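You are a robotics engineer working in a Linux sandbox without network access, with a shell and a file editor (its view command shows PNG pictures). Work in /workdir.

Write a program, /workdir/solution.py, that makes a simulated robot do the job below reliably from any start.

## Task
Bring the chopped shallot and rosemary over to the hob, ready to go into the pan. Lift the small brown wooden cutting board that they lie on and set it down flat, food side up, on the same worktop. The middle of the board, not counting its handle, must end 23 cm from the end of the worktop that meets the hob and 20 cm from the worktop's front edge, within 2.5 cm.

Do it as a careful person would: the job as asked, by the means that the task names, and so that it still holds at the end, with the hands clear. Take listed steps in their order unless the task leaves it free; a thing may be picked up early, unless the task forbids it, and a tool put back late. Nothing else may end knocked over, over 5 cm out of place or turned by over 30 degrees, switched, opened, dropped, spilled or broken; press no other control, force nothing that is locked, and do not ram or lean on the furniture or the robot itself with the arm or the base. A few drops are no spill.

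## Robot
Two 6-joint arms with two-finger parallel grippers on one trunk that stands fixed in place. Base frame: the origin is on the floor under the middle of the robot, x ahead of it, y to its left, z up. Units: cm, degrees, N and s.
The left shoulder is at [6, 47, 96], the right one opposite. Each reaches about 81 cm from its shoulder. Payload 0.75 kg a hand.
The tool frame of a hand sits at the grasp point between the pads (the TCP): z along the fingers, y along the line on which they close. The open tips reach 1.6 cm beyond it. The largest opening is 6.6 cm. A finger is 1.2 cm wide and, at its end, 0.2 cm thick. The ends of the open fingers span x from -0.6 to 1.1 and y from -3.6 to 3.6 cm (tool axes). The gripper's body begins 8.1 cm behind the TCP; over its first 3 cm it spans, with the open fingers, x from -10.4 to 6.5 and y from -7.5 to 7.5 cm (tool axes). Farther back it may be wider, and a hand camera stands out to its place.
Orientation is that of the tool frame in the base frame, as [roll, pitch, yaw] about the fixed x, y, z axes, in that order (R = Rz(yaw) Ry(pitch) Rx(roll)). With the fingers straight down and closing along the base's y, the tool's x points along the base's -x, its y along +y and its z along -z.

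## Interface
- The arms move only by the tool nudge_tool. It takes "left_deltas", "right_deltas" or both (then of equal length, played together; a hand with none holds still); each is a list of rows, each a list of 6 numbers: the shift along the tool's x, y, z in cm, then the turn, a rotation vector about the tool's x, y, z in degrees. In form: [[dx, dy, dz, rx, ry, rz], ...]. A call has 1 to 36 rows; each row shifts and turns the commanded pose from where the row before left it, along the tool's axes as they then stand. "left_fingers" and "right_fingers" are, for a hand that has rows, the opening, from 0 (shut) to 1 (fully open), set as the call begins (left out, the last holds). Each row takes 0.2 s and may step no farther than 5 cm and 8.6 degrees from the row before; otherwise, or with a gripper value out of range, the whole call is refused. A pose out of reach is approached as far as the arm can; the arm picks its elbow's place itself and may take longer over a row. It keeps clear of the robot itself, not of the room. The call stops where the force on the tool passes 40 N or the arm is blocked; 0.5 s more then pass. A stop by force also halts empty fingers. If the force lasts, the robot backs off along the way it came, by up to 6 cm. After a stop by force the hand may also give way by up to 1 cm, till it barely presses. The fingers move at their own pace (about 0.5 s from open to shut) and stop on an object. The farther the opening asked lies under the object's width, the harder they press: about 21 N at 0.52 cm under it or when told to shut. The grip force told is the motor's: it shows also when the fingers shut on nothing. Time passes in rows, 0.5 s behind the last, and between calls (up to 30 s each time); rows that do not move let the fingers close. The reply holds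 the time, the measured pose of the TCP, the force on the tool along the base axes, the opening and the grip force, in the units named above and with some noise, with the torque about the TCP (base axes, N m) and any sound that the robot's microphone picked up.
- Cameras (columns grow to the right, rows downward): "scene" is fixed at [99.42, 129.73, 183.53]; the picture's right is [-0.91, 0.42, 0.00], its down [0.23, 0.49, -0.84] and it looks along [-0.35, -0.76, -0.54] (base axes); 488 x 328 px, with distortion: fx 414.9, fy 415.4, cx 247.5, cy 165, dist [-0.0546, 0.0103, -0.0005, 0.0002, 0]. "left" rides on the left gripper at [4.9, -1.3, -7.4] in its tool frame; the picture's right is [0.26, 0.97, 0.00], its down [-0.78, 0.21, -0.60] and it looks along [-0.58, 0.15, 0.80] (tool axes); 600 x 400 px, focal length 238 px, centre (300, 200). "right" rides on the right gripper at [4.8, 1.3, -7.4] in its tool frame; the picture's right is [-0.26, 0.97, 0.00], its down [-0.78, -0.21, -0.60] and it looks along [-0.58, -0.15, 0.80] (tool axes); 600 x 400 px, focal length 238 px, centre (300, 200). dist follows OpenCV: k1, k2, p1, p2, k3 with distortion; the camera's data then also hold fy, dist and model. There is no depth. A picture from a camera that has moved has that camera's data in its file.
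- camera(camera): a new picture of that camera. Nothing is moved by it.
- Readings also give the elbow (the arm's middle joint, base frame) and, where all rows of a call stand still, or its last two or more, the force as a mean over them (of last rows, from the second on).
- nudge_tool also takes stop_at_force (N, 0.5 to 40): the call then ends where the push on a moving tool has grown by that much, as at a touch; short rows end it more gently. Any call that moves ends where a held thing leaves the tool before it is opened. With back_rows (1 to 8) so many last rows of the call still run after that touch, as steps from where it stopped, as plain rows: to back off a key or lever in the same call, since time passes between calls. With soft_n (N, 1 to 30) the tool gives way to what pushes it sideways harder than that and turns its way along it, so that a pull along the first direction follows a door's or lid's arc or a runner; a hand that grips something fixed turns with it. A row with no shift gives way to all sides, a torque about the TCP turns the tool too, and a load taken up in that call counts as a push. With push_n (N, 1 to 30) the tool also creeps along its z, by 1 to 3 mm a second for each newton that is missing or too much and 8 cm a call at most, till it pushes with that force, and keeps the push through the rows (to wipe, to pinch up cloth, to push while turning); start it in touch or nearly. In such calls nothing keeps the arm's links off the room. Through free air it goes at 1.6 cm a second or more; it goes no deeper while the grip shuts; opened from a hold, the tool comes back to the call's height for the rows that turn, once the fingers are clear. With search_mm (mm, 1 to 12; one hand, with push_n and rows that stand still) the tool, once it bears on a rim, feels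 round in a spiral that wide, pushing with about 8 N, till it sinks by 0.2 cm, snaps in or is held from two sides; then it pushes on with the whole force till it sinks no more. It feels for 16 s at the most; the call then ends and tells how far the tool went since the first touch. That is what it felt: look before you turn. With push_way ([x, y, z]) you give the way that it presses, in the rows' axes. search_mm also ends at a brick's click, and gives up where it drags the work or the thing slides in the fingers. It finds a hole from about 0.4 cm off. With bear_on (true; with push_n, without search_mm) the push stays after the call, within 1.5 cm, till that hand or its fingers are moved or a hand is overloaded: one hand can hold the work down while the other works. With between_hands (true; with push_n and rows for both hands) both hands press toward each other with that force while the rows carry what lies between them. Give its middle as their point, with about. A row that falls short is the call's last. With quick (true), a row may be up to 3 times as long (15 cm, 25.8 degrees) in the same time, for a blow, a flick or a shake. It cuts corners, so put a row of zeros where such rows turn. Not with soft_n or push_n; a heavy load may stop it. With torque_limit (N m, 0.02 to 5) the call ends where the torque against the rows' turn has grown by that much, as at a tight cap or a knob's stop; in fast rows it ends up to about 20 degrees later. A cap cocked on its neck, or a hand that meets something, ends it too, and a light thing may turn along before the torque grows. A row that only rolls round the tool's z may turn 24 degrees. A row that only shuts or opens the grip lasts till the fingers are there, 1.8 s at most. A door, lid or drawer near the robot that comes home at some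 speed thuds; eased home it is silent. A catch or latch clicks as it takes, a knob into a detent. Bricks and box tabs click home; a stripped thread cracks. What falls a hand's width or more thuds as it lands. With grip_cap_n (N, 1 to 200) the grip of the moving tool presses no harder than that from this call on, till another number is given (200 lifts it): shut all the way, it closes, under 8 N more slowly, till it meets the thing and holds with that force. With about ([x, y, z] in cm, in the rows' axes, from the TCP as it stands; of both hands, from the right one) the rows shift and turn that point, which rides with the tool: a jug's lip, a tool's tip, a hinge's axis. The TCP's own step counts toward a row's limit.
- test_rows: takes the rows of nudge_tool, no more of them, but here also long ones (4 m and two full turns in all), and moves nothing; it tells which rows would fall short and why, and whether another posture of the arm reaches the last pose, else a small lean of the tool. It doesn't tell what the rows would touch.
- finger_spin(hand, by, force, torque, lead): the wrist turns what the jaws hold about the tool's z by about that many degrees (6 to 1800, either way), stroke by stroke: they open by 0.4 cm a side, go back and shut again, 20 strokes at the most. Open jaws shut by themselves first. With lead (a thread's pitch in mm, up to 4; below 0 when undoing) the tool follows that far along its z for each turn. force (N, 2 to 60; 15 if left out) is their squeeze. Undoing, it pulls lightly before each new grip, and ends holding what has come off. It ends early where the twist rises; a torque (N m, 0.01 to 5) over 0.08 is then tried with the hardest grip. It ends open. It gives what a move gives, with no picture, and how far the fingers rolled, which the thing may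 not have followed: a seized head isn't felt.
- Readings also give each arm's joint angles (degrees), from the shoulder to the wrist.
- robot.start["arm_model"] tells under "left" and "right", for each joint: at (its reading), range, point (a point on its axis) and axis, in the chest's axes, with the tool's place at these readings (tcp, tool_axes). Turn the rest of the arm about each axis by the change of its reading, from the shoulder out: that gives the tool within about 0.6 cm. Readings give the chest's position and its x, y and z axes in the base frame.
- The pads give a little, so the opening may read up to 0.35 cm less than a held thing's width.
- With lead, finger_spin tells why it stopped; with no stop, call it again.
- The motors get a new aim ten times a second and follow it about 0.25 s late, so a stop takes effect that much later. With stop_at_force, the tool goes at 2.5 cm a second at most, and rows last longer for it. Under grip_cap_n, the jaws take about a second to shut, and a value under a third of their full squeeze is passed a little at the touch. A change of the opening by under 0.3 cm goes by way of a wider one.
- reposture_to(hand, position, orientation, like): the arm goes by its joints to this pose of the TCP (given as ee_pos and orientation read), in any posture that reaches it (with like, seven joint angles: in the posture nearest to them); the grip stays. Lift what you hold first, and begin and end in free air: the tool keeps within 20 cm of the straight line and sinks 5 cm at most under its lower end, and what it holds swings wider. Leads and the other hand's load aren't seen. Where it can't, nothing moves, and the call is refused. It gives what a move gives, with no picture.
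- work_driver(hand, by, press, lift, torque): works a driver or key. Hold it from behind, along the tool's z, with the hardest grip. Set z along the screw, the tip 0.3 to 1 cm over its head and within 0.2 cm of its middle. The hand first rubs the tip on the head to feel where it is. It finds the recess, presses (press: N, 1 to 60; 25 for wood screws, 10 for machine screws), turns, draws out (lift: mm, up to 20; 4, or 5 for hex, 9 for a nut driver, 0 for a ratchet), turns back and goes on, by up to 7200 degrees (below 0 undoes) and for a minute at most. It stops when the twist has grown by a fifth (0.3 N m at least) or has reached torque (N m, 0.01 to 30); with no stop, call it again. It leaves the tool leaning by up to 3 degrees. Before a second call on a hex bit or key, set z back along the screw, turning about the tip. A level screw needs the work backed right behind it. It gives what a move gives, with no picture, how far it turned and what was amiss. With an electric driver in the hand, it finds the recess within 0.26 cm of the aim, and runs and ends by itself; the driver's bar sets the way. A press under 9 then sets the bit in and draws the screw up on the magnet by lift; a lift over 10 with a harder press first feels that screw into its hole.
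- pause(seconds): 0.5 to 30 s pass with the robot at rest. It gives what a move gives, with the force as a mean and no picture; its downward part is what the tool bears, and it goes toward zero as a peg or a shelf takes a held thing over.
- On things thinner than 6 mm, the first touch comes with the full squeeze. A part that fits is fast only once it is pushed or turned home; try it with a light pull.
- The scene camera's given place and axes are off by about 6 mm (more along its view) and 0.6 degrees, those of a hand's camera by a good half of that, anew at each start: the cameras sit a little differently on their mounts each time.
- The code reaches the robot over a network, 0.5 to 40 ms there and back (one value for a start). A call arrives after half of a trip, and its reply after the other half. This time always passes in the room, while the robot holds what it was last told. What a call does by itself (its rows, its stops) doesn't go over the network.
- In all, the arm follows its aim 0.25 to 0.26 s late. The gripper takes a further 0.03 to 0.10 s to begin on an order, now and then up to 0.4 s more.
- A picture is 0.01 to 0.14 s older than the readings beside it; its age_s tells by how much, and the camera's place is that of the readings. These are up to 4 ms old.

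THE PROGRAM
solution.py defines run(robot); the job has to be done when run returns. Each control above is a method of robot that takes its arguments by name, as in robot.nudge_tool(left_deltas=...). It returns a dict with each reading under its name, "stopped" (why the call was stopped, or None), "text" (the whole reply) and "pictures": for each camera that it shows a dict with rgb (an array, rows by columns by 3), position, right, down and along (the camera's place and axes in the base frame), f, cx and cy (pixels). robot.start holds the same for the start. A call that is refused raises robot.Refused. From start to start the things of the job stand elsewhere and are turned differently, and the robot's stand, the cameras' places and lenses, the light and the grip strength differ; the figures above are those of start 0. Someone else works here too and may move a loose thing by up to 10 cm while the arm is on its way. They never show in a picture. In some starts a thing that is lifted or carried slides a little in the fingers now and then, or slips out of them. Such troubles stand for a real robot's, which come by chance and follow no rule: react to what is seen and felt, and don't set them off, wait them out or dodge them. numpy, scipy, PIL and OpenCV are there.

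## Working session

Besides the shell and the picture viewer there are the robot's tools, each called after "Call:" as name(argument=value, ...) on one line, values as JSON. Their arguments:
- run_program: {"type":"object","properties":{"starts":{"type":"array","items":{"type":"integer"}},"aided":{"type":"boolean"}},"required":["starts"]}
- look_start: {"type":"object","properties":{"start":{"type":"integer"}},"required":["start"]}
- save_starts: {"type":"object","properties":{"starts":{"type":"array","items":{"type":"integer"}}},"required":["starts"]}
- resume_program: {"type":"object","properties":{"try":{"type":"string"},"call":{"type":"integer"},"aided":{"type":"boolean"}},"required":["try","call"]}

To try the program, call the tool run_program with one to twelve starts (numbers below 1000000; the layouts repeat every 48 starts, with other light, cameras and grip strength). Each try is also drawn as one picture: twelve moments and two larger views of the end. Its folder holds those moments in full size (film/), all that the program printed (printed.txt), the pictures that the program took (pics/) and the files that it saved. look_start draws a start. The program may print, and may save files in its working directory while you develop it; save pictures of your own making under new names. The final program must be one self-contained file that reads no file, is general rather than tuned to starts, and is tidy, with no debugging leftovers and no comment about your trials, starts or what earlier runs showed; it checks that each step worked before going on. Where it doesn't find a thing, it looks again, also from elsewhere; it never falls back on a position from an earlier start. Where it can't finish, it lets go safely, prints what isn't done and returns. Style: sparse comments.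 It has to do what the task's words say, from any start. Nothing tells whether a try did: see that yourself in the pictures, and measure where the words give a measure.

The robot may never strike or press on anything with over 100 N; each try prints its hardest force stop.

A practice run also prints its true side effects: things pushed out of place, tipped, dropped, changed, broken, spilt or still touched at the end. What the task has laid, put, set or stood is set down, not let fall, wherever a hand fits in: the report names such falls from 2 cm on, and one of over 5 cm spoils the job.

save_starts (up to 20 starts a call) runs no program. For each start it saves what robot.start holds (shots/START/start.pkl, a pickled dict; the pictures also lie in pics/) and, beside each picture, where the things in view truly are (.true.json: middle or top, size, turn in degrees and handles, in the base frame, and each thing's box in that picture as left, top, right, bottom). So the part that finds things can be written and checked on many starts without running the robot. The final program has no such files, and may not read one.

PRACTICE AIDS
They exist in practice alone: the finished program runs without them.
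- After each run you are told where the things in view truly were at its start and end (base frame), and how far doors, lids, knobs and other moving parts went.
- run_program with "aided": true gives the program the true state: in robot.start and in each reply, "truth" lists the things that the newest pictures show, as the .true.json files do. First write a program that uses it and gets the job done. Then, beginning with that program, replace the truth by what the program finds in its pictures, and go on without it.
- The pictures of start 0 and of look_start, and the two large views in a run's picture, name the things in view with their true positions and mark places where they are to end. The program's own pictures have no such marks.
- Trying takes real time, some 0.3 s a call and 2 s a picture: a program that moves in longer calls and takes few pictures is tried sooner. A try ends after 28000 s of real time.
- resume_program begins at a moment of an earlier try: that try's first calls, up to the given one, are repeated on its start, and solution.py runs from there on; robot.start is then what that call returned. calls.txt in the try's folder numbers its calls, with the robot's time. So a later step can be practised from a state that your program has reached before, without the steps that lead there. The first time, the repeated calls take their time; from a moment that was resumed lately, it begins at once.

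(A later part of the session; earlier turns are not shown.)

```bash
cd /workdir/dev && cat main.py && cat dbg.py b.sh sm.py
```

```text
class Arm:
    """One arm. Its pose and its targets are those of the fingertips' lower corners."""

    def __init__(self, robot, side):
        self.robot, self.side = robot, side
        self.take_readings(robot.start)
        self.command = self.reading
        self.mount = self.stated_mount = inverse(self.reading) @ View(side, robot.start["pictures"][side]).pose
        self.mount_contrast = 0.5
        self.skew = np.eye(3)
        self.shoulder = np.add(robot.start["chest position"], robot.start["arm_model"][side]["point"][1])

    def take_readings(self, reply):
        self.reading = pose(reply[f"{self.side}_ee_pos"], *reply[f"{self.side}_orientation"])
        self.gap = reply[f"{self.side}_finger_gap"]
        self.support = reply[f"{self.side}_contact_force"][2]

    @property
    def pose(self):
        return turned(self.reading @ pose(FINGERTIPS), self.skew)

    def wrist(self, target):
        """From the shoulder to the wrist."""
        return apply(target, (0, 0, -20) - FINGERTIPS) - self.shoulder

    def within_reach(self, target):
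        for _ in range(40):
            if norm(self.wrist(target)) > 56:
                target = pose(-unit(self.wrist(target) * [1, 1, 0])) @ target
        return target

    def nudge(self, rows, **options):
        reply = self.robot.nudge_tool(**{f"{self.side}_deltas": np.asarray(rows).tolist()}, **options)
        self.take_readings(reply)
        if reply["stopped"]:
            self.command = self.reading
            raise Trouble(f"the {self.side} arm was stopped ({reply['stopped']})")

    def drive(self, aims, step, turn):
        rows, ahead = [], self.command
        for start, aim in zip([self.command, *aims], aims):
            count = 1 + int(max(distance(start, aim) / step, norm(turn_between(start, aim)) / turn))
            for part in np.arange(1, count + 1) / count:
                behind, ahead = ahead, blend(start, aim, part)
                rows.append(([*(inverse(behind) @ ahead)[:3, 3], *turn_between(behind, ahead)], ahead))
        for first in range(0, len(rows), 36):
            deltas, poses = zip(*rows[first:first + 36])
            self.nudge(deltas)
            self.command = poses[-1]
        if distance(self.reading, self.command) > 6 or norm(turn_between(self.reading, self.command)) > 15:
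            self.command = self.reading
            raise Trouble(f"the {self.side} arm did not get where it was sent")

    def as_read(self, target):
        return turned(target, self.skew.T) @ pose(-FINGERTIPS)

    def travel(self, *targets):
        self.drive([self.as_read(target) for target in targets], step=3.0, turn=5.0)

    def steer(self, target, step=0.5):
        """A short move that allows for how far the soft joints now lag behind their command."""
        lag = self.command[:3, :3] @ self.reading[:3, :3].T
        aim = pose(self.command[:3, 3] - self.reading[:3, 3]) @ turned(self.as_read(target), lag)
        self.drive([aim], step, turn=1.5)

    def touch_down(self, lowest):
        """Sinks in small steps till something bears the hand or the fingertips are that low."""
        for _ in range(6):
            if self.support > 11 or self.pose[2, 3] < lowest:
                break
            self.drive([pose(-0.45 * UP) @ self.command], step=0.3, turn=1.0)

    def fingers(self, opening):
        self.nudge(np.zeros((5, 6)), **{f"{self.side}_fingers": opening})

    def holds_handle(self):
        return abs(self.gap - 2 * HALF_HANDLE) < 0.5

    def go_over(self, target):
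        """Travels to a high pose, first rising clear of what lies on the worktop."""
        rise = WORKTOP + 9 - self.pose[2, 3]
        if rise > 0:
            self.travel(self.within_reach(pose(rise * UP) @ self.pose))
        self.travel(self.within_reach(target))

    def park(self):
        rest = hand(self.shoulder + (24, 0, 18), 70)
        if distance(self.pose, rest) > 4:
            self.go_over(rest)

    def look(self):
        view = View(self.side, self.robot.camera(camera=self.side)["pictures"][self.side])
        self.reading = view.pose @ inverse(self.stated_mount)
        view.pose = self.pose @ pose(-FINGERTIPS) @ self.mount
        return view

    def calibrate(self, view):
        tool = self.pose @ pose(-FINGERTIPS)
        shift, contrast = find_mount_shift(view, tool)
        if contrast > self.mount_contrast:
            self.mount, self.mount_contrast = pose(shift) @ self.mount, contrast
            view.pose = tool @ self.mount

    def aim_camera(self, eye, target, sideways):
        """The hand pose that shows the target in the part of the picture that the fingers leave free."""
        ray = unit(target - eye)
        down = unit(np.cross(ray, sideways))
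        camera = turned(pose(eye), np.column_stack([np.cross(down, ray), down, ray]))
        return camera @ pose(roll=-24) @ inverse(self.mount) @ pose(FINGERTIPS)


class Job:
    def __init__(self, robot):
        self.robot = robot
        self.left, self.right = self.arms = Arm(robot, "left"), Arm(robot, "right")
        self.worktop = None

    def scene(self):
        return View("scene", self.robot.camera(camera="scene")["pictures"]["scene"])

    def lookouts(self):
        yield self.scene()
        for arm in self.arms:
            yield arm.look()
        for arm in self.arms:
            arm.park()
        yield self.scene()
        for arm in self.arms:
            for sideways, slope in ((0.45, 60), (0.2, 45), (0.45, 80), (1.0, 65)):
                arm.go_over(hand((28, sideways * arm.shoulder[1], WORKTOP + 20), slope))
                yield arm.look()
            arm.park()

    def find_board(self):
        for view in self.lookouts():
            board, share = spot_board(view)
            if board is not None and view.name != "scene":
                board, share = fit_from_hand(view, board)
            if share > (0.45 if view.name == "scene" else 0.6):
                return lying(board)
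        raise Trouble("the board with the shallot cannot be seen on the worktop")

    def overlook(self, worktop):
        """Looks down with the right hand on the stretch of worktop next to this corner."""
        arm = self.right
        out = (apply(worktop, (-6, GOAL[1], 0)) - arm.shoulder) * [1, 1, 0]
        eye = arm.shoulder + unit(out) * np.clip(norm(out), 16, 28) + 28 * UP
        arm.skew = np.eye(3)
        arm.go_over(arm.aim_camera(eye, apply(worktop, (3, 20, 0)), worktop[:3, 1]))
        return arm.look()

    def find_edge(self, board):
        """A frame on the worktop's front edge, beside the board."""
        for view in self.lookouts():
            edge, contrast = find_front(view, pose((board[0, 3] - 15, board[1, 3] - 45, WORKTOP)), 28, 100)
            if contrast > 0.25:
                return edge @ pose((0, 45, 0))
        raise Trouble("the worktop's front edge cannot be seen")

    def find_worktop(self, board):
        """Follows the front edge to the hob. Two looks along one ray cancel the camera's error of aim."""
        edge = self.find_edge(board)
        for along in (50, 65, 35, 80, 20, 95):
            guess = edge @ pose((0, -along, 0))
            view = self.overlook(guess)
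            far, contrast = max((find_corner(view, guess @ pose((0, shift, 0)), 14, 36) for shift in (-15, 0, 15)),
                                key=lambda found: found[1])
            if contrast < 0.45:
                continue
            self.right.travel(self.right.within_reach(pose(0.5 * (far - view.pose)[:3, 3]) @ self.right.pose))
            near, contrast = find_corner(self.right.look(), far, 6, 22)
            if contrast > 0.4 and distance(far, near) < 4:
                return turned(pose((2 * near - far)[:3, 3]), edge[:3, :3])
        raise Trouble("the worktop's end at the hob cannot be seen")

    def measure_miss(self, board):
        """From the board's middle to the goal, measured in one picture of the board and both edges."""
        for shift in (0, 6, -6):
            view = self.overlook(self.worktop @ pose((0, shift, 0)))
            seen, share = fit_from_hand(view, board)
            view.pose = lying(seen) @ inverse(seen) @ view.pose
            view.mask_board(lying(seen))
            corner, contrast = find_corner(view, self.worktop, 7, 36)
            if share > 0.55 and contrast > 0.4:
                return self.worktop[:3, :3] @ (GOAL - (inverse(corner) @ lying(seen))[:3, 3])
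        raise Trouble("the board's place cannot be measured")

    def plan(self, board, goal, arms):
        """The arm and the resting pose that strain least; part of the way if no arm reaches all of it."""
        for part in (1.0, 0.75, 0.5, 0.25):
            options = []
            for arm in arms:
                for turn in range(-32, 33, 2):
                    target = pose(blend(board, pose(goal), part)[:3, 3], yaw=angles(self.worktop)[2] + turn)
                    spans = [norm(arm.wrist(blend(board, target, way) @ at_neck(CARRY_SLOPE, CARRY_HEIGHT)))
                             for way in np.linspace(0, 1, 6)]
                    strain = np.sum((spans - np.clip(spans, 27, 48)) ** 2) + 0.04 * turn_between(board, target)[2] ** 2
                    if 11 < min(spans) and max(spans) < 58.5:
                        options.append((strain, arm, target))
            if options:
                return min(options, key=lambda option: option[0])[1:]
        raise Trouble("the board's handle is out of reach")

    def close_in(self, arm, board):
        """Comes down behind the neck look by look; the level board tells how the hand truly points."""
        arm.go_over(board @ at_neck(55, 15, 5.5))
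        for stand in (None, at_neck(45, 8.5, 5), at_neck(GRASP_SLOPE, 4, 3.6)):
            if stand is not None:
                arm.travel(board @ stand)
            view = arm.look()
            arm.calibrate(view)
            if stand is None:
                seen, share = fit_from_hand(view, board)
            else:
                seen, share = fit_board(view, board, (0.6, 0.6, 0.6, 1, 1, 1), reaches=(14, 9, 6, 4, 3, 3))
            if share < (0.6 if stand is None else 0.35):
                raise Trouble("the board is not where it was seen before")
            board = turned(seen, levelling(seen), about=arm.pose[:3, 3])
            arm.skew = levelling(seen) @ arm.skew
        return board

    def grasp(self, arm, board):
        for height, back in ((2.0, 1.8), (1.0, 0.8), (0.3, 0.15), (-0.1, 0.0)):
            arm.steer(board @ at_neck(GRASP_SLOPE, height, back), step=0.4)
        arm.touch_down(board[2, 3] - THICKNESS - 0.1)
        arm.fingers(0)
        if not arm.holds_handle():
            raise Trouble("the fingers missed the handle")

    def camera_chin(self, arm, board, slope):
        """How far the camera under the hand reaches in over the worktop, and how far below the fingertips."""
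        holding = inverse(self.worktop) @ board @ at_neck(slope)
        corners = apply(holding, arm.stated_mount[:3, 3] + CAMERA_CHIN - FINGERTIPS)
        return corners[:, 0].max(), holding[2, 3] - corners[:, 2].min()

    def safe_height(self, arm, board, slope, height):
        inset, depth = self.camera_chin(arm, board, slope)
        return max(height, depth + 0.9) if inset > -1.8 else height

    def carry(self, arm, board, target):
        """Lifts the board and takes it, low and in short legs, to over the target."""
        gauge = TiltGauge(self.scene(), board)
        for slope, height in ((GRASP_SLOPE, 2.2), (23, 2.0), (16, CARRY_HEIGHT)):
            arm.steer(board @ at_neck(slope, self.safe_height(arm, board, slope, height)))
        slope = CARRY_SLOPE - NOSE_UP
        inset, _ = self.camera_chin(arm, board, slope)
        forward = max(inset + 3, 0) if distance(board, target) > 15 else 0
        stops = [board]
        for corner in (pose(-forward * self.worktop[:3, 0]) @ board, target):
            start = stops[-1]
            legs = int(np.ceil(distance(start, corner) / 9))
            stops += [blend(start, corner, (leg + 1) / legs) for leg in range(legs)]
        heights = ndimage.maximum_filter1d([self.safe_height(arm, stop, slope, CARRY_HEIGHT) for stop in stops], 3)
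        for stop, height in zip(stops, heights):
            self.hover(arm, gauge, stop @ at_neck(slope, height))

    def hover(self, arm, gauge, target):
        """Moves the held board and trims its tilt till it is level."""
        for _ in range(4):
            arm.steer(target, step=1.2)
            if not arm.holds_handle():
                break
            expected = arm.pose @ inverse(at_neck(CARRY_SLOPE))
            error = gauge.error(self.scene(), expected)
            arm.skew = Rotation.from_rotvec(np.clip(0.8 * error, -3, 3), degrees=True).as_matrix() @ arm.skew
            if norm(error[:2]) < 2 and abs(arm.pose[2, 3] - target[2, 3]) < 0.7:
                return
        raise Trouble("the board slipped in the fingers")

    def put_down(self, arm, board):
        """Lowers the far end first, then the neck."""
        for slope, height in ((14, 1.8), (21, 1.0), (28, 0.5), (GRASP_SLOPE, 0.1)):
            arm.steer(board @ at_neck(slope, self.safe_height(arm, board, slope, height)))
        arm.touch_down(board[2, 3] - THICKNESS - 2)

    def let_go(self, arm):
        arm.fingers(1)
        arm.steer(pose(-3 * arm.pose[:3, 2] + 2.5 * UP) @ arm.pose, step=1.0)

    def relocate(self, board, miss):
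        """One grasp: takes the board toward the goal or, with a measured miss, just that much farther."""
        goal = apply(self.worktop, GOAL)
        arm, _ = self.plan(board, goal, self.arms)
        (self.right if arm is self.left else self.left).park()
        board = self.close_in(arm, board)
        goal = np.append((goal if miss is None else board[:3, 3] + miss)[:2], board[2, 3])
        _, target = self.plan(board, goal, [arm])
        try:
            self.grasp(arm, board)
            self.carry(arm, board, target)
            self.put_down(arm, target)
        except Trouble:
            if arm.holds_handle():
                self.put_down(arm, lying(arm.pose @ inverse(at_neck(CARRY_SLOPE)), board[2, 3]))
            raise
        finally:
            self.let_go(arm)
            arm.park()

    def do(self):
        self.worktop = self.find_worktop(self.find_board())
        problem = None
        for tries_left in range(9, -1, -1):
            board, miss = self.find_board(), None
            try:
                if norm(board[:3, 3] - apply(self.worktop, GOAL)) < 8:
                    miss = self.measure_miss(board)
                    if norm(miss) < (GOOD_MISS if tries_left > 5 else ALLOWED_MISS):
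                        return norm(miss)
                    problem = f"the board lies {norm(miss):.1f} cm off its place"
                if tries_left:
                    self.relocate(board, miss)
            except Trouble as trouble:
                problem = str(trouble)
                print(f"Looking again: {problem}.")
        raise Trouble(problem)


def lying(board, top=BOARD_TOP):
    """The board laid level, with its neck over the same spot."""
    neck = apply(board, (PINCH, 0, 0))
    return pose((*neck[:2], top), yaw=angles(board)[2]) @ pose((-PINCH, 0, 0))


class TiltGauge:
    """Reads the carried board's tilt from the scene camera, zeroed on the board as it lies."""

    def __init__(self, view, board):
        seen, share = fit_board(view, board, (1.5, 1.5, 1.5, 1.5, 1.5, 4))
        self.usable = share > 0.4
        self.offset = apply(seen, (NECK, 0, 0)) - apply(board, (NECK, 0, 0))
        self.zero = levelling(seen)

    def error(self, view, expected):
        """The turn from the expected pose to the seen one; none where too little is seen."""
        seen, share = fit_board(view, pose(self.offset) @ expected, (0.8, 0.8, 0.8, 2, 4, 4), reaches=(6, 4, 3, 2, 2))
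        if not self.usable or share < 0.45:
            return np.zeros(3)
        return expected[:3, :3] @ turn_between(expected, turned(seen, self.zero))


def run(robot):
    try:
        miss = Job(robot).do()
        print(f"The board lies by the hob, {miss:.1f} cm from the asked place.")
    except (Trouble, robot.Refused) as trouble:
        print(f"Not done: the board is not known to lie at its place by the hob, as {trouble}.")


# ---- dev logging
import sys as _sys, json as _json
np.set_printoptions(precision=2,suppress=True,linewidth=250)
_f=open('log.txt','w')
def _log(*a): print(*a,file=_f,flush=True)
def _p(T): return f'{T[:3,3].round(1)}{angles(T).round(1)}'
class _R:
    def __init__(s,r): s.r=r;s.start=r.start;s.Refused=r.Refused;s.n=0
    def __getattr__(s,name):
        def call(**k):
            s.n+=1;r=getattr(s.r,name)(**k);fr=_sys._getframe(1);names=[]
            while fr and len(names)<8: names.append(fr.f_code.co_name);fr=fr.f_back
            names=[n for n in names if n not in('nudge','drive','_w','do','run','<module>','_run_code','relocate')][:3]
            side='left' if 'left_deltas' in k else 'right' if 'right_deltas' in k else None
            t=[t for t in r.get('truth',[]) if t['name']=='small cutting board'];tx=''
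            if t: t=t[0];tx=f"T{t['centre']} y{t['yaw']} f{t['foot_top_z'][0]-91.4:.1f} t{t['foot_top_z'][1]-93.1:.1f}"
            if side and name=='nudge_tool':
                T=pose(r[side+'_ee_pos'],*r[side+'_orientation'])@pose(FINGERTIPS)@pose(pitch=-90)
                _log(s.n,side[0],'/'.join(names[::-1]),_p(T),'F',np.round(r[side+'_contact_force']).astype(int),'g',r[side+'_finger_gap'],r[side+'_finger_force'],tx,'J',np.round(r[side+'_joint angles']).astype(int),*[f'{q}={r[q]}' for q in r if 'sound' in q or 'heard' in q])
                if r['stopped'] or 'short' in r['text']: _log('   TEXT',str(r['stopped'])+' '+r['text'][-300:].replace('\n',' | '))
            else: _log(s.n,name,k.get('camera',''))
            return r
        return call
def _wrap(o,n,fmt):
    g=getattr(o,n) if o else globals()[n]
    def _w(*a,**k):
        r=g(*a,**k);_log('  >',n,fmt(r));return r
    setattr(o,n,_w) if o else globals().__setitem__(n,_w)
for _n in('find_board','find_worktop','find_edge','close_in'): _wrap(Job,_n,_p)
_wrap(Job,'measure_miss',str);_wrap(Job,'plan',lambda r:r[0].side+_p(r[1]));_wrap(TiltGauge,'error',str)
_wrap(None,'find_mount_shift',str);_wrap(None,'fit_from_hand',lambda r:_p(r[0])+'%.2f'%r[1])
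_fb=fit_board
def fit_board(*a,**k):
    r=_fb(*a,**k)
    if _sys._getframe(1).f_code.co_name not in('<listcomp>','spot_board','fit_from_hand'): _log('  > fit',_p(r[0]),'%.2f'%r[1])
    return r
_run=run
def run(robot): _run(_R(robot))
cd /workdir; cat dev/vis.py dev/main.py > dev/sol.py; if [ "$1" = final ]; then cp dev/sol.py solution.py; else cat dev/sol.py dev/dbg.py > solution.py; fi; python -m py_compile solution.py
import glob,re,sys,numpy as np
from common import load
for d in sorted(sum([glob.glob(f'../runs/{a}*') for a in sys.argv[1:]],[]),key=lambda d:int(d.split('start')[1])):
    i=int(d.split('start')[1]);w=load(i%48)[1]['stove-side worktop']['top'];L=open(d+'/log.txt').read().split('\n');out=[];last=None;F=0;fz=0
    for n,l in enumerate(L):
        m=re.search(r' g (\S+) (\S+) T(\[.*?\]) y(\S+) f(\S+) t(\S+)',l)
        if m:
            last=m;F=max(F,float(m[2]));fz=max(fz,int(re.search(r'F \[(.*?)\]',l)[1].split()[2]))
            if 'grasp/fingers' in l: out.append('|'+l.split()[1].upper())
            if 'hover' in l: out.append(m[5]+'/'+m[6])
            if 'let_go/fingers' in L[n+1]: out.append('rel'+m[6])
        if 'measure_miss' in l and '>' in l: out.append('miss'+str(np.round(np.fromstring(l.split('[')[1].strip(']'),sep=' ')[:2],1)))
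    t=''
    if last: c=eval(last[3]);a=np.radians(float(last[4]));t='err(%.1f %.1f)'%(c[0]+5.5*np.cos(a)-w[0]+1,c[1]+5.5*np.sin(a)-w[1]-1)
    print(i,'F%.0f fz%d'%(F,fz),t,*out[:45])
```

```bash
cd /workdir && ls runs | tail -10; d=$(ls -d runs/018*start6); grep -v " camera " $d/log.txt | tr -s ' ' | cut -c1-230
```

```text
017_start0
017_start16
018_start1
018_start15
018_start17
018_start23
018_start34
018_start42
018_start45
018_start6
 > find_board [67.8 19.7 93.1][0. 0. 0.2]
 > find_edge [45.3 19.7 91.4][0. 0. 0.]
3 r overlook/go_over/travel [ 31.3 -22.2 117.5][19. 60.8 42.4] F [ 9 9 11] g 6.62 0.1 T[62.0, 20.5, 92.2] y0.0 f0.0 t0.0 J [ 44 -16 0 86 -1 81 21]
5 r find_worktop/travel [ 40.9 -28.7 102. ][19.4 59.9 43. ] F [0 1 6] g 6.62 0.1 T[62.0, 20.5, 92.2] y0.0 f0.0 t0.0 J [ 22 -11 0 111 13 52 -7]
 > find_worktop [ 45.5 -40.1 91.4][0. 0. 0.]
 > find_board [67.8 19.6 93.1][0. 0. 0.2]
 > plan left[ 65.5 -17.1 93.1][ 0. 0. -32.]
8 r park/go_over/travel [ 30.2 -47. 113.2][ 4.3 70.8 4.2] F [ 4 1 -7] g 6.62 0.1 T[62.0, 20.5, 92.2] y0.0 f0.0 t0.0 J [ -2 -32 0 104 2 89 -1]
9 l close_in/go_over/travel [ 46.8 19.8 105.7][ 2.5 55.3 2.3] F [-11 10 -7] g 6.61 0.1 T[62.0, 20.5, 92.2] y0.0 f0.0 t0.0 J [ 44 8 0 83 -27 65 50]
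 > find_mount_shift (array([-0.24, -0.53, -0.06]), np.float32(0.86657155))
 > fit_from_hand [66.9 19.5 92.6][-3.4 1. -0.4]0.90
11 l close_in/travel [47. 20.5 98. ][-1.7 47.4 -1. ] F [ 14 -12 0] g 6.61 0.1 T[62.0, 20.5, 92.2] y0.0 f0.0 t0.0 J [ 44 7 0 104 -42 44 69]
 > find_mount_shift (array([0. , 0. , 0.01]), np.float32(0.9421306))
 > fit [67.1 20.8 92.8][0.5 0.1 0.5] 0.66
13 l close_in/travel [48.3 20.9 95.2][-2.9 37.1 -0.3] F [ 1 -2 6] g 6.61 0.1 T[62.0, 20.5, 92.2] y0.0 f0.0 t0.0 J [ 46 10 0 112 -69 38 98]
 > find_mount_shift (array([ 0. , 0. , -0.01]), np.float32(0.9153112))
 > fit [67. 21.3 92.5][0.5 0.6 1. ] 0.54
 > close_in [67.1 21.3 92.6][0. 0. 1.]
 > plan left[ 65.5 -17.1 92.6][ 0. 0. -32.]
15 l grasp/steer [49.6 21.1 92.4][-2.5 37.8 -1. ] F [-11 9 2] g 6.61 0.1 T[62.0, 20.5, 92.2] y0.0 f0.0 t0.0 J [ 44 14 0 112 -73 34 102]
16 l grasp/steer [50.9 21.1 91.9][-2.6 37.9 -0.9] F [-12 9 1] g 6.61 0.1 T[62.0, 20.5, 92.2] y0.0 f0.0 t0.0 J [ 42 16 0 110 -73 33 101]
17 l grasp/steer [51.5 21.1 91.2][-3.2 37.7 -0.6] F [-12 8 3] g 6.61 0.1 T[62.0, 20.5, 92.2] y0.0 f0.0 t0.0 J [ 42 17 0 109 -75 32 104]
18 l grasp/steer [51.8 21. 91. ][-3.2 37.7 -0.7] F [-14 8 4] g 6.61 0.0 T[62.1, 20.5, 92.2] y0.0 f0.0 t0.0 J [ 42 18 0 109 -76 32 104]
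19 l grasp/touch_down [51.9 20.9 91. ][-3.3 37.3 -1.1] F [-10 4 8] g 6.61 0.0 T[62.3, 20.4, 92.2] y0.0 f0.0 t0.0 J [ 41 18 0 109 -77 32 105]
20 l grasp/touch_down [52.1 20.8 90.9][-3.2 36.9 -1.2] F [-9 4 10] g 6.61 0.0 T[62.4, 20.3, 92.2] y0.0 f0.0 t0.0 J [ 41 18 0 109 -78 32 106]
21 l grasp/touch_down [52.3 20.8 90.9][-3.2 36.3 -1.3] F [-7 2 13] g 6.61 0.1 T[62.6, 20.3, 92.2] y0.0 f0.0 t0.0 J [ 41 18 0 109 -79 32 107]
22 l grasp/fingers [52.4 21. 90.9][-3.2 36.2 -1.1] F [-10 4 14] g 4.37 27.4 T[63.0, 20.3, 92.2] y0.0 f0.0 t0.0 J [ 41 19 0 109 -80 32 107]
 > fit [68.9 19.4 93.7][ 0.5 -0.6 0.4] 0.81
24 l carry/steer [51.6 21. 91. ][-3.1 39.6 -0.6] F [ 3 2 -3] g 4.37 26.9 T[62.3, 20.5, 92.3] y0.0 f0.0 t0.0 J [ 41 17 0 108 -70 32 99]
25 l carry/steer [51.7 21.2 92.8][-2.5 25.4 0.4] F [ 5 -4 -1] g 4.37 26.6 T[62.2, 20.2, 93.6] y0.0 f0.0 t2.7 J [ 44 18 0 114 -99 40 128]
26 l carry/steer [51.6 20.8 93.8][-2.9 18.3 -0.2] F [ 3 -1 1] g 4.37 27.2 T[61.9, 19.3, 95.1] y-1.0 f2.1 t3.5 J [ 46 18 0 116 -110 46 138]
27 l carry/hover/steer [51.8 21.1 93.7][-2.5 13.3 0.7] F [ 2 -2 2] g 4.37 27.1 T[62.0, 19.5, 95.9] y-1.0 f2.1 t5.2 J [ 46 21 0 118 -116 52 145]
 > fit [67.7 18.7 97.9][-1.4 -4.1 -0.2] 0.86
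 > error [-1.85 -1.98 -1.53]
29 l carry/hover/steer [51.5 21.4 93.2][-0.2 14.9 2.3] F [-10 11 -3] g 4.37 27.3 T[61.7, 19.9, 95.1] y0.0 f2.0 t3.7 J [ 47 21 0 117 -112 52 140]
 > fit [67.5 19.2 96.9][ 0.8 -2.6 0.7] 0.86
 > error [-0.29 -0.51 -0.4 ]
31 l carry/hover/steer [51.5 15.1 93.9][-0.6 15.2 -4.4] F [-11 14 -2] g 4.37 26.8 T[61.6, 12.7, 95.7] y-6.0 f2.6 t4.2 J [ 51 24 0 110 -111 48 136]
 > fit [67.3 11.3 97.4][ 0.9 -2.2 -5.5] 0.86
 > error [-0.12 -0.17 0.27]
33 l carry/hover/steer [51.5 9.3 93.5][ -1.7 15.2 -11. ] F [-12 14 -1] g 4.37 27.1 T[61.2, 5.8, 95.2] y-12.0 f2.3 t3.5 J [ 53 28 0 103 -113 45 135]
 > fit [67. 3.8 96.8][ -0.1 -2. -11.7] 0.86
 > error [-0.49 0.07 0.16]
35 l carry/hover/steer [51.7 3.2 93.4][ -1.3 15.5 -18.3] F [-12 16 -1] g 4.37 27.0 T[61.0, -1.3, 94.9] y-19.0 f2.2 t3.2 J [ 55 33 0 93 -113 39 131]
 > fit [66.6 -4. 96.7][ 0.8 -1.7 -18.6] 0.84
 > error [-0.14 -0.24 0.48]
37 l carry/hover/steer [52.1 -3. 93.6][ -1.3 15.1 -25.3] F [-13 19 -1] g 4.37 26.7 T[60.8, -8.4, 95.0] y-26.0 f2.2 t3.4 J [ 56 40 0 81 -112 32 125]
 > fit [ 66.2 -11.7 96.9][ 1.4 -2. -25.1] 0.83
 > error [-0.06 -0.24 0.62]
39 l carry/hover/steer [52.5 -9.1 93.3][ -2.1 14.9 -32.1] F [-14 18 1] g 4.37 26.6 T[60.8, -15.3, 94.5] y-32.0 f1.8 t2.7 J [ 57 48 0 66 -106 25 117]
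 > fit [ 66. -19.1 96.3][ 0.8 -1.8 -31.4] 0.82
 > error [-0.11 0.27 0.46]
41 l put_down/steer [52.4 -9.2 92.7][ -2.1 17.3 -32.9] F [-15 19 0] g 4.37 26.7 T[60.6, -15.4, 93.3] y-33.0 f0.5 t1.7 J [ 57 48 0 66 -101 23 111]
42 l put_down/steer [52.5 -9.3 93. ][ -2.9 23.2 -33.5] F [-11 17 1] g 4.37 27.2 T[60.9, -15.4, 93.2] y-33.0 f0.0 t1.9 J [ 56 48 0 61 -73 22 84]
43 l put_down/steer [52.4 -9.2 91.9][ -3.4 30.9 -33.8] F [-14 22 0] g 4.4 27.1 T[60.9, -15.2, 92.4] y-33.0 f0.0 t0.2 J [ 56 49 0 55 -47 26 59]
44 l put_down/steer [52.3 -9.3 91.9][ -3.1 38.7 -33.8] F [-18 25 -1] g 4.36 27.1 T[60.9, -15.2, 92.2] y-33.0 f0.0 t0.0 J [ 55 53 0 43 -28 38 39]
45 l put_down/touch_down [52.4 -9.3 91.9][ -3. 38.6 -33.8] F [ 1 -6 7] g 4.42 26.8 T[61.0, -15.2, 92.2] y-33.0 f0.0 t0.0 J [ 55 53 0 43 -28 38 39]
46 l put_down/touch_down [52.5 -9.4 91.9][ -3. 38.3 -33.9] F [ 0 -5 9] g 4.42 27.2 T[61.1, -15.2, 92.2] y-33.0 f0.0 t0.0 J [ 55 53 0 43 -28 37 39]
47 l put_down/touch_down [52.6 -9.4 91.8][ -2.9 37.6 -33.9] F [ 1 -8 12] g 4.42 27.2 T[61.2, -15.3, 92.2] y-33.0 f0.0 t0.0 J [ 55 53 0 43 -29 37 40]
48 l let_go/fingers [53. -9.1 91.7][ -2.7 37.6 -33.6] F [ 2 -7 11] g 6.55 0.1 T[61.2, -15.3, 92.2] y-33.0 f0.0 t0.0 J [ 55 53 0 43 -29 36 40]
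49 l let_go/steer [51. -7.5 91.8][ -0.9 40.6 -32.1] F [ 18 -25 -3] g 6.61 0.0 T[61.2, -15.3, 92.2] y-33.0 f0.0 t0.0 J [ 56 48 0 52 -30 37 42]
50 l park/go_over/travel [49.5 -5.1 96.7][ 1.8 42.8 -30.4] F [ 15 -23 0] g 6.62 0.1 T[61.2, -15.1, 92.2] y-34.0 f0.0 t0.0 J [ 56 40 0 56 -28 43 37]
51 l park/go_over/travel [ 30. 46.8 113.3][ 3. 75.2 2.6] F [ 3 -1 -8] g 6.62 0.0 T[61.2, -15.1, 92.2] y-34.0 f0.0 t0.0 J [ 1 -29 0 101 -1 93 1]
 > find_board [ 66.3 -19.5 93.1][ 0. 0. -33.4]
53 r overlook/go_over/travel [ 33.7 -27. 117.4][12.3 66.4 31.5] F [ -7 -6 -10] g 6.62 0.1 T[61.2, -15.1, 92.2] y-34.0 f0.0 t0.0 J [ 37 -14 0 83 -2 88 17]
 > fit_from_hand [ 66.6 -17.8 93. ][ 0.9 1.8 -35.8]0.99
 > measure_miss [-1.1 1.27 -0. ]
 > plan right[ 65.5 -17.1 93.1][ 0. 0. -6.]
55 r close_in/go_over/travel [ 43.6 -15.4 106.7][ 0.9 55.6 -32.3] F [-11 -16 -10] g 6.62 0.0 T[61.2, -15.1, 92.2] y-34.0 f0.0 t0.0 J [ 54 23 0 60 -34 94 84]
 > find_mount_shift (array([ 0.34, 0.38, -0.7 ]), np.float32(0.6561274))
 > fit_from_hand [ 65.9 -17.8 93. ][ 1.7 0.9 -35.5]0.98
57 r close_in/travel [ 49. -7.2 100.4][ 2.4 47. -33.6] F [ -6 -11 -1] g 6.62 0.1 T[61.2, -15.1, 92.2] y-34.0 f0.0 t0.0 J [ 57 57 0 15 -44 103 80]
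 TEXT None , 107.26] | right hand out of reach, approached as far as the arm can: row 5 (row 5: the arm is stretched; short by 0.8 cm and 1.0 degrees) | right joints allow a turn about the tool's z of: [90.0, -250.0] | chest posit
 > find_mount_shift (array([ 0.01, -0.03, 0. ]), np.float32(0.6516197))
 > fit [ 66. -18.1 93. ][ 0.5 -0.4 -34.8] 0.88
59 r close_in/travel [50. -8. 93.5][ -0. 37.7 -35.1] F [18 29 -1] g 6.62 0.0 T[61.2, -15.1, 92.2] y-34.0 f0.0 t0.0 J [ 58 52 0 42 -52 90 95]
 > find_mount_shift (array([ 0.09, -0.03, -0.24]), np.float32(0.69786346))
 > fit [ 65.8 -18.6 92.3][ 0. 1.3 -35.2] 0.47
 > close_in [ 65.8 -18.6 92.7][ 0. -0. -35.2]
 > plan right[ 64.7 -17.4 92.7][ 0. 0. -4.]
61 r grasp/steer [51.7 -8.6 92.9][ 2.6 37.4 -33.1] F [18 28 -1] g 6.62 0.1 T[61.2, -15.1, 92.2] y-34.0 f0.0 t0.0 J [ 56 52 0 44 -53 86 97]
62 r grasp/steer [52.7 -9.4 92.5][ 3.3 37.6 -33.2] F [15 24 0] g 6.62 0.0 T[61.2, -15.1, 92.2] y-34.0 f0.0 t0.0 J [ 55 52 0 45 -53 84 98]
63 r grasp/steer [53.1 -9.6 91.9][ 3.7 37.5 -32.7] F [14 25 3] g 6.62 0.0 T[61.2, -15.1, 92.2] y-34.0 f0.0 t0.0 J [ 54 52 0 46 -53 83 98]
64 r grasp/steer [53.2 -9.6 92. ][ 4.3 37.8 -32.5] F [-13 -11 1] g 6.62 0.0 T[61.2, -15.1, 92.2] y-34.0 f0.0 t0.0 J [ 54 52 0 46 -53 83 98]
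65 r grasp/touch_down [53.2 -9.6 92. ][ 4.4 37.8 -32.5] F [-2 5 6] g 6.62 0.1 T[61.2, -15.1, 92.2] y-34.0 f0.0 t0.0 J [ 54 52 0 46 -53 83 98]
66 r grasp/touch_down [53.2 -9.5 92. ][ 4.7 37.6 -32.4] F [ 0 10 10] g 6.62 0.0 T[61.3, -15.1, 92.2] y-34.0 f0.0 t0.0 J [ 54 52 0 46 -53 83 99]
67 r grasp/touch_down [53.3 -9.5 92. ][ 5. 37.6 -32.2] F [-10 -6 10] g 6.62 0.1 T[61.3, -15.1, 92.2] y-34.0 f0.0 t0.0 J [ 54 52 0 46 -53 82 99]
68 r grasp/touch_down [53.3 -9.4 91.3][ 5.6 37.7 -31.9] F [-2 4 8] g 6.62 0.1 T[61.4, -15.1, 92.2] y-34.0 f0.0 t0.0 J [ 54 52 0 47 -53 82 100]
69 r grasp/touch_down [53.4 -9.4 91.3][ 5.6 37.7 -31.9] F [-3 4 12] g 6.62 0.1 T[61.4, -15.1, 92.2] y-34.0 f0.0 t0.0 J [ 54 52 0 47 -53 82 100]
70 r grasp/fingers [53.4 -9.4 91.2][ 5.6 37.4 -31.8] F [-12 -10 8] g 4.41 27.2 T[61.7, -15.2, 92.2] y-34.0 f0.0 t0.0 J [ 54 52 0 47 -53 82 100]
 > fit [ 66.9 -19.8 93.6][ 0.8 -0.8 -33.6] 0.82
72 r carry/steer [53.2 -9.7 91.5][ 2. 38.6 -33.9] F [-18 -23 -4] g 4.37 26.8 T[61.7, -15.4, 92.4] y-34.0 f0.0 t0.4 J [ 54 53 0 44 -52 84 96]
73 r carry/steer [ 53.8 -10.1 93.5][ 2.2 25.2 -34.2] F [2 0 0] g 4.39 26.5 T[62.1, -15.7, 93.7] y-34.0 f0.0 t2.9 J [ 56 54 0 46 -65 86 102]
74 r carry/steer [ 53.1 -10.1 93.7][ 1.3 19.1 -35.7] F [-12 -22 -4] g 4.36 25.9 T[61.2, -15.7, 93.8] y-36.0 f0.0 t3.2 J [ 58 56 0 46 -71 89 104]
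75 r carry/hover/steer [53.5 -9.9 95.5][ 2.7 13.2 -34.5] F [ -9 -17 -4] g 4.36 26.3 T[61.6, -15.4, 96.7] y-35.0 f3.8 t5.0 J [ 58 56 0 46 -76 90 105]
 > fit [ 66.7 -20.1 98.2][ 0.8 -2.2 -34.2] 0.82
 > error [-0.26 0.26 0.86]
77 r carry/hover/steer [ 52. -11.7 91.7][ 0.1 13.7 -27.6] F [-10 -18 1] g 4.36 26.5 T[60.9, -15.9, 92.6] y-27.0 f-0.1 t0.8 J [ 58 48 0 70 -80 80 117]
 TEXT stopped in row 8 (right hand): the force on the tool passed its limit at 40 N (the readings are from after the stop); the commanded pose is now the measured one st position: [0.01, 0.0, 96.02] | chest axes: [[1.0, 0.0, -0.00
78 r put_down/steer [ 52. -11.6 92.3][ -0.4 14.9 -28.2] F [ 2 2 -14] g 4.36 26.0 T[60.8, -16.0, 92.9] y-27.0 f0.0 t1.4 J [ 58 47 0 69 -78 80 114]
79 r put_down/steer [ 52. -11.5 92.7][ 2.5 21.7 -26.6] F [11 22 -8] g 4.39 26.4 T[60.9, -15.9, 93.1] y-27.0 f0.0 t1.6 J [ 58 44 0 70 -72 76 113]
80 r put_down/steer [ 51.9 -11.7 91.5][ 3. 29.6 -25.8] F [ 6 16 -9] g 4.39 26.5 T[61.0, -16.1, 92.3] y-27.0 f0.0 t0.0 J [ 56 42 0 70 -65 72 109]
81 r put_down/steer [ 51.9 -11.6 91.6][ 3.7 37.2 -25.1] F [-4 3 -6] g 4.39 26.1 T[61.1, -16.2, 92.2] y-27.0 f0.0 t0.0 J [ 54 40 0 68 -56 70 103]
82 r put_down/touch_down [ 52. -11.6 91.5][ 4.1 37.4 -24.7] F [ 3 11 -4] g 4.39 26.3 T[61.3, -16.2, 92.2] y-27.0 f0.0 t0.0 J [ 54 40 0 68 -56 70 103]
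83 r put_down/touch_down [ 52.1 -11.6 91.5][ 4.6 37.3 -24.5] F [ 9 19 1] g 4.39 26.8 T[61.3, -16.2, 92.2] y-27.0 f0.0 t0.0 J [ 54 40 0 68 -56 70 103]
84 r put_down/touch_down [ 52.2 -11.6 91.5][ 4.9 37. -24.2] F [ 7 17 3] g 4.39 26.3 T[61.4, -16.1, 92.2] y-27.0 f0.0 t0.0 J [ 54 40 0 69 -57 69 104]
85 r put_down/touch_down [ 52.2 -11.6 91.5][ 5.3 36.8 -24. ] F [ 6 18 5] g 4.4 26.1 T[61.4, -16.1, 92.2] y-27.0 f0.0 t0.0 J [ 54 40 0 69 -57 69 104]
86 r put_down/touch_down [ 52.2 -11.6 91.5][ 5.8 36.5 -23.6] F [ 4 14 7] g 4.4 26.3 T[61.4, -16.1, 92.2] y-27.0 f0.0 t0.0 J [ 54 40 0 70 -57 69 105]
87 r put_down/touch_down [ 52.3 -11.5 91.5][ 6.1 36.3 -23.5] F [ 3 12 8] g 4.43 27.5 T[61.5, -16.1, 92.2] y-27.0 f0.0 t0.0 J [ 54 40 0 70 -58 68 105]
88 r let_go/fingers [ 52.5 -11.7 91.4][ 6.9 36.5 -23.5] F [-5 -5 2] g 6.6 0.1 T[61.5, -16.1, 92.2] y-27.0 f0.0 t0.0 J [ 54 40 0 70 -57 68 106]
89 r let_go/steer [ 50.2 -10.8 93.1][ 4.4 37.1 -25. ] F [ 2 1 -9] g 6.6 0.0 T[61.5, -16.1, 92.2] y-27.0 f0.0 t0.0 J [ 56 39 0 68 -56 73 103]
90 r park/go_over/travel [ 50.3 -10.5 98.6][ 1.2 36. -26.8] F [ 3 1 -8] g 6.6 0.1 T[61.5, -16.1, 92.2] y-27.0 f0.0 t0.0 J [ 57 38 0 60 -55 80 94]
91 r park/go_over/travel [ 29.9 -46.5 114.1][ 7.9 69.7 6.7] F [ 3 0 -6] g 6.6 0.1 T[61.5, -16.1, 92.2] y-27.0 f0.0 t0.0 J [ -1 -32 0 102 3 90 0]
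 > find_board [ 66.9 -19.7 93.1][ 0. 0. -25.9]
93 r overlook/go_over/travel [ 34.2 -26.4 117. ][ 8.2 66.1 28. ] F [ -7 -7 -10] g 6.6 0.0 T[61.5, -16.1, 92.2] y-27.0 f0.0 t0.0 J [ 38 -13 0 83 -4 87 18]
 > fit_from_hand [ 66.4 -18.2 93.6][ 1.1 1.5 -28.6]0.97
 > measure_miss [-1.71 1.63 -0. ]
 > plan right[ 65.5 -17.1 93.1][ 0. 0. -12.]
95 r close_in/go_over/travel [ 44.8 -14.4 107. ][ -0.4 53.9 -25.8] F [-10 -16 -8] g 6.6 0.0 T[61.5, -16.1, 92.2] y-27.0 f0.0 t0.0 J [ 54 23 0 60 -35 90 77]
 > find_mount_shift (array([-0.1 , 0.03, 0.32]), np.float32(0.5463171))
 > fit_from_hand [ 66.3 -18.2 93. ][ 2.6 0.5 -27.9]0.96
97 r close_in/travel [ 48. -9.3 100.2][ 2.6 44.6 -26.2] F [-12 -18 -4] g 6.6 0.1 T[61.5, -16.1, 92.2] y-27.0 f0.0 t0.0 J [ 57 37 0 54 -45 84 89]
 > find_mount_shift (array([-0.01, -0.01, 0.07]), np.float32(0.5954046))
 > fit [ 66. -18.7 92.7][ -0. 0.2 -27.8] 0.87
99 r close_in/travel [49.3 -9.7 96.1][ 3.1 35.8 -26. ] F [0 1 6] g 6.6 0.0 T[61.5, -16.1, 92.2] y-27.0 f0.0 t0.0 J [ 58 39 0 64 -56 78 100]
 > find_mount_shift (array([-0.01, 0. , 0.03]), np.float32(0.583872))
 > fit [ 66. -18.8 92.7][ 0.1 0.3 -27.7] 0.66
 > close_in [ 66. -18.8 92.8][ 0. 0. -27.7]
 > plan right[ 64.3 -17.2 92.8][ 0. 0. -10.]
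101 r grasp/steer [ 50.9 -10.7 93.2][ 3.6 36.5 -25.5] F [1 2 6] g 6.6 0.0 T[61.5, -16.1, 92.2] y-27.0 f0.0 t0.0 J [ 56 40 0 66 -56 74 102]
102 r grasp/steer [ 51.7 -11.4 91.9][ 3.2 36.8 -25.8] F [-2 0 4] g 6.6 0.1 T[61.5, -16.1, 92.2] y-27.0 f0.0 t0.0 J [ 55 41 0 67 -56 72 102]
103 r grasp/steer [ 52.3 -11.8 91.2][ 2.5 37. -26.2] F [-11 -16 2] g 6.6 0.0 T[61.5, -16.1, 92.2] y-27.0 f0.0 t0.0 J [ 54 42 0 67 -56 71 102]
104 r grasp/steer [ 52.5 -11.7 91.1][ 3.2 37. -25.7] F [-14 -14 4] g 6.6 0.1 T[61.5, -16.1, 92.2] y-27.0 f0.0 t0.0 J [ 54 42 0 67 -56 71 102]
105 r grasp/touch_down [ 52.6 -11.6 91.1][ 3.4 36.7 -25.6] F [-10 -10 7] g 6.6 0.1 T[61.5, -16.1, 92.2] y-27.0 f0.0 t0.0 J [ 54 42 0 67 -57 70 103]
106 r grasp/touch_down [ 52.7 -11.6 91.1][ 3.7 36.3 -25.3] F [-8 -6 10] g 6.6 0.0 T[61.5, -16.1, 92.2] y-27.0 f0.0 t0.0 J [ 54 42 0 67 -57 70 103]
107 r grasp/touch_down [ 52.7 -11.5 91.2][ 3.9 35.9 -25.1] F [-4 1 13] g 6.6 0.0 T[61.6, -16.1, 92.2] y-27.0 f0.0 t0.0 J [ 54 42 0 67 -58 70 103]
108 r grasp/fingers [ 52.8 -11.5 91.1][ 4. 35.7 -24.8] F [-12 -10 12] g 4.4 26.8 T[62.0, -16.1, 92.2] y-27.0 f0.0 t0.0 J [ 54 42 0 67 -58 70 104]
 > fit [ 67.5 -19.9 93.8][ 0.5 -0.7 -26.1] 0.81
110 r carry/steer [ 52.6 -11.6 91.2][ 3. 37.7 -25.6] F [ 0 -3 -2] g 4.39 27.2 T[61.9, -16.1, 92.2] y-27.0 f0.0 t0.0 J [ 53 42 0 66 -55 70 101]
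111 r carry/steer [ 52.2 -11.8 93.6][ 2.7 25.1 -27.3] F [-3 -7 2] g 4.45 0.1 T[61.1, -16.2, 92.3] y-27.0 f0.0 t0.0 J [ 56 42 0 68 -68 76 109]
112 r carry/steer [ 52.2 -11.8 94.4][ 2.8 21.6 -27.4] F [-3 -3 0] g 0.05 20.9 T[61.1, -16.2, 92.2] y-27.0 f0.0 t0.0 J [ 57 43 0 68 -71 78 111]
 TEXT stopped in row 4 (right hand): the held thing left the tool; the commanded pose is now the measured one ht joints allow a turn about the tool's z of: [60.0, -280.0] | chest position: [0.01, 0.0, 96.02] | chest axes: [[1.0, 0
113 r let_go/fingers [ 52.3 -11.7 94.2][ 2.9 22.2 -27.1] F [-2 -4 -2] g 6.59 0.1 T[61.1, -16.2, 92.2] y-27.0 f0.0 t0.0 J [ 57 43 0 68 -71 77 111]
114 r let_go/steer [ 49.9 -10.6 96.3][ 1.1 22. -27.9] F [ 2 1 -8] g 6.59 0.0 T[61.1, -16.2, 92.2] y-27.0 f0.0 t0.0 J [ 60 41 0 67 -70 81 107]
115 r park/go_over/travel [ 50. -10.4 98.7][ -0.5 22.3 -28. ] F [ 2 1 -7] g 6.59 0.1 T[61.1, -16.2, 92.2] y-27.0 f0.0 t0.0 J [ 60 40 0 64 -69 83 102]
116 r park/go_over/travel [ 30.4 -47.6 113.4][12.8 69.7 12.3] F [ 1 0 -8] g 6.59 0.0 T[61.1, -16.2, 92.2] y-27.0 f0.0 t0.0 J [ -7 -32 0 104 7 89 -6]
 > find_board [ 66.5 -20. 93.1][ 0. 0. -26.4]
118 r overlook/go_over/travel [ 34.5 -27.5 116.8][13.4 66. 32.7] F [-8 -7 -8] g 6.59 0.0 T[61.1, -16.2, 92.2] y-27.0 f0.0 t0.0 J [ 34 -14 0 84 -1 86 15]
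 > fit_from_hand [ 66. -18.5 93.7][ 1. 1.6 -29. ]0.97
 > measure_miss [-1.06 1.57 -0. ]
 > plan right[ 65.5 -17.1 93.1][ 0. 0. -12.]
120 r close_in/go_over/travel [ 45.5 -14.3 107.2][ 1.9 55.5 -24.1] F [-11 -17 -9] g 6.59 0.2 T[61.1, -16.2, 92.2] y-27.0 f0.0 t0.0 J [ 52 24 0 58 -33 89 76]
 > find_mount_shift (array([ 0.03, 0.01, -0.07]), np.float32(0.5933626))
 > fit_from_hand [ 65.8 -18.2 93.1][ 1.7 0.7 -28.4]0.97
122 r close_in/travel [ 47.8 -9.4 100.6][ 3.1 46.3 -26.1] F [-12 -19 -4] g 6.59 0.1 T[61.1, -16.2, 92.2] y-27.0 f0.0 t0.0 J [ 57 36 0 53 -43 85 88]
 > find_mount_shift (array([-0.03, 0.01, 0.07]), np.float32(0.63506293))
 > fit [ 65.7 -18.8 92.9][ 0.7 0. -28.3] 0.89
124 r close_in/travel [49.2 -9.9 96.3][ 4.7 37. -25.5] F [1 3 5] g 6.59 0.1 T[61.1, -16.2, 92.2] y-27.0 f0.0 t0.0 J [ 58 38 0 64 -54 78 100]
 > find_mount_shift (array([-0.53, 0.21, 1.17]), np.float32(0.66032815))
 > fit [ 65.6 -18.9 92.7][ 0.2 0.2 -28. ] 0.67
 > close_in [ 65.6 -18.9 92.7][ 0. 0. -28.]
 > plan right[ 64.6 -17.3 92.7][ 0. 0. -12.]
126 r grasp/steer [ 50.4 -10.6 93. ][ 3.4 36.8 -25.7] F [1 3 6] g 6.59 0.1 T[61.1, -16.2, 92.2] y-27.0 f0.0 t0.0 J [ 56 40 0 67 -56 74 102]
127 r grasp/steer [ 51.3 -11.5 91.7][ 2.4 36.8 -26.8] F [ -9 -11 3] g 6.59 0.0 T[61.1, -16.2, 92.2] y-27.0 f0.0 t0.0 J [ 55 41 0 68 -56 73 102]
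128 r grasp/steer [ 52.1 -11.6 91.5][ 3.6 36.7 -25.6] F [-5 -3 4] g 6.59 0.1 T[61.1, -16.2, 92.2] y-27.0 f0.0 t0.0 J [ 54 41 0 68 -56 71 103]
129 r grasp/steer [ 52.3 -11.6 91.1][ 4.1 36.8 -25.3] F [-5 -5 6] g 6.6 0.1 T[61.1, -16.2, 92.2] y-27.0 f0.0 t0.0 J [ 54 41 0 68 -57 70 104]
130 r grasp/touch_down [ 52.3 -11.6 91.1][ 4. 36.5 -25.6] F [-5 -3 8] g 6.61 0.2 T[61.1, -16.2, 92.2] y-27.0 f0.0 t0.0 J [ 54 42 0 68 -57 70 104]
131 r grasp/touch_down [ 52.3 -11.6 91.1][ 3.9 36.2 -25.5] F [-7 -8 10] g 6.61 0.3 T[61.1, -16.2, 92.2] y-27.0 f0.0 t0.0 J [ 54 42 0 68 -57 71 104]
132 r grasp/touch_down [ 52.3 -11.5 91.1][ 3.9 35.9 -25.4] F [-5 -3 14] g 6.61 0.4 T[61.1, -16.2, 92.2] y-27.0 f0.0 t0.0 J [ 54 42 0 68 -58 71 104]
133 r grasp/fingers [ 52.4 -11.6 91.1][ 4. 35.6 -25.5] F [-2 7 17] g 4.36 26.6 T[61.5, -16.2, 92.2] y-27.0 f0.0 t0.0 J [ 54 42 0 68 -58 71 104]
 > fit [ 66.9 -20.1 93.7][ 0.6 -0.7 -26.6] 0.81
135 r carry/steer [ 52.2 -11.6 91.1][ 3.2 37.2 -26. ] F [2 0 0] g 4.38 26.6 T[61.5, -16.3, 92.2] y-27.0 f0.0 t0.0 J [ 54 42 0 67 -56 71 102]
136 r carry/steer [ 52. -12. 93.][ 2.4 25.9 -27.3] F [2 1 2] g 4.38 27.0 T[61.0, -16.5, 93.5] y-27.0 f0.0 t2.5 J [ 56 42 0 69 -67 75 110]
137 r carry/steer [ 51.9 -11.9 94. ][ 2.6 17.9 -27.7] F [ 2 0 -1] g 4.38 27.5 T[60.8, -16.4, 94.7] y-27.0 f1.6 t3.3 J [ 58 44 0 70 -75 79 114]
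138 r carry/hover/steer [ 52.2 -11.6 96.3][ 2.6 10.5 -26.9] F [-5 -8 0] g 0.0 20.1 T[61.0, -16.3, 92.2] y-28.0 f0.0 t0.0 J [ 59 44 0 70 -82 82 116]
 TEXT stopped in row 4 (right hand): the held thing left the tool; the commanded pose is now the measured one ht joints allow a turn about the tool's z of: [60.0, -290.0] | chest position: [0.01, 0.0, 96.02] | chest axes: [[1.0, 0
139 r let_go/fingers [ 52.2 -11.6 96.3][ 2.6 10.6 -26.9] F [-2 -4 0] g 6.59 0.0 T[61.0, -16.3, 92.2] y-28.0 f0.0 t0.0 J [ 59 44 0 70 -82 82 116]
140 r let_go/steer [ 49.7 -10.2 97.5][ 0.7 10.5 -27. ] F [ 3 2 -7] g 6.59 0.1 T[61.0, -16.3, 92.2] y-28.0 f0.0 t0.0 J [ 62 43 0 69 -81 85 112]
141 r park/go_over/travel [ 49.8 -10.1 98.6][ -1. 10.3 -27.3] F [ 2 2 -8] g 6.59 0.1 T[61.0, -16.3, 92.2] y-28.0 f0.0 t0.0 J [ 62 43 0 68 -81 86 109]
142 r park/go_over/travel [ 29.9 -47.2 113.6][10.8 69.1 10.3] F [ 0 1 -7] g 6.59 0.0 T[61.0, -16.3, 92.2] y-28.0 f0.0 t0.0 J [ -5 -33 0 104 6 89 -4]
 > find_board [ 66.3 -19.9 93.1][ 0. 0. -27.3]
144 r overlook/go_over/travel [ 34.2 -27.1 116.8][11.6 66. 31.3] F [-8 -7 -8] g 6.59 0.1 T[61.0, -16.3, 92.2] y-28.0 f0.0 t0.0 J [ 36 -14 0 84 -2 86 16]
 > fit_from_hand [ 65.9 -18.5 93.7][ 1.1 1.5 -29.8]0.97
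 > measure_miss [-0.99 1.8 -0. ]
```

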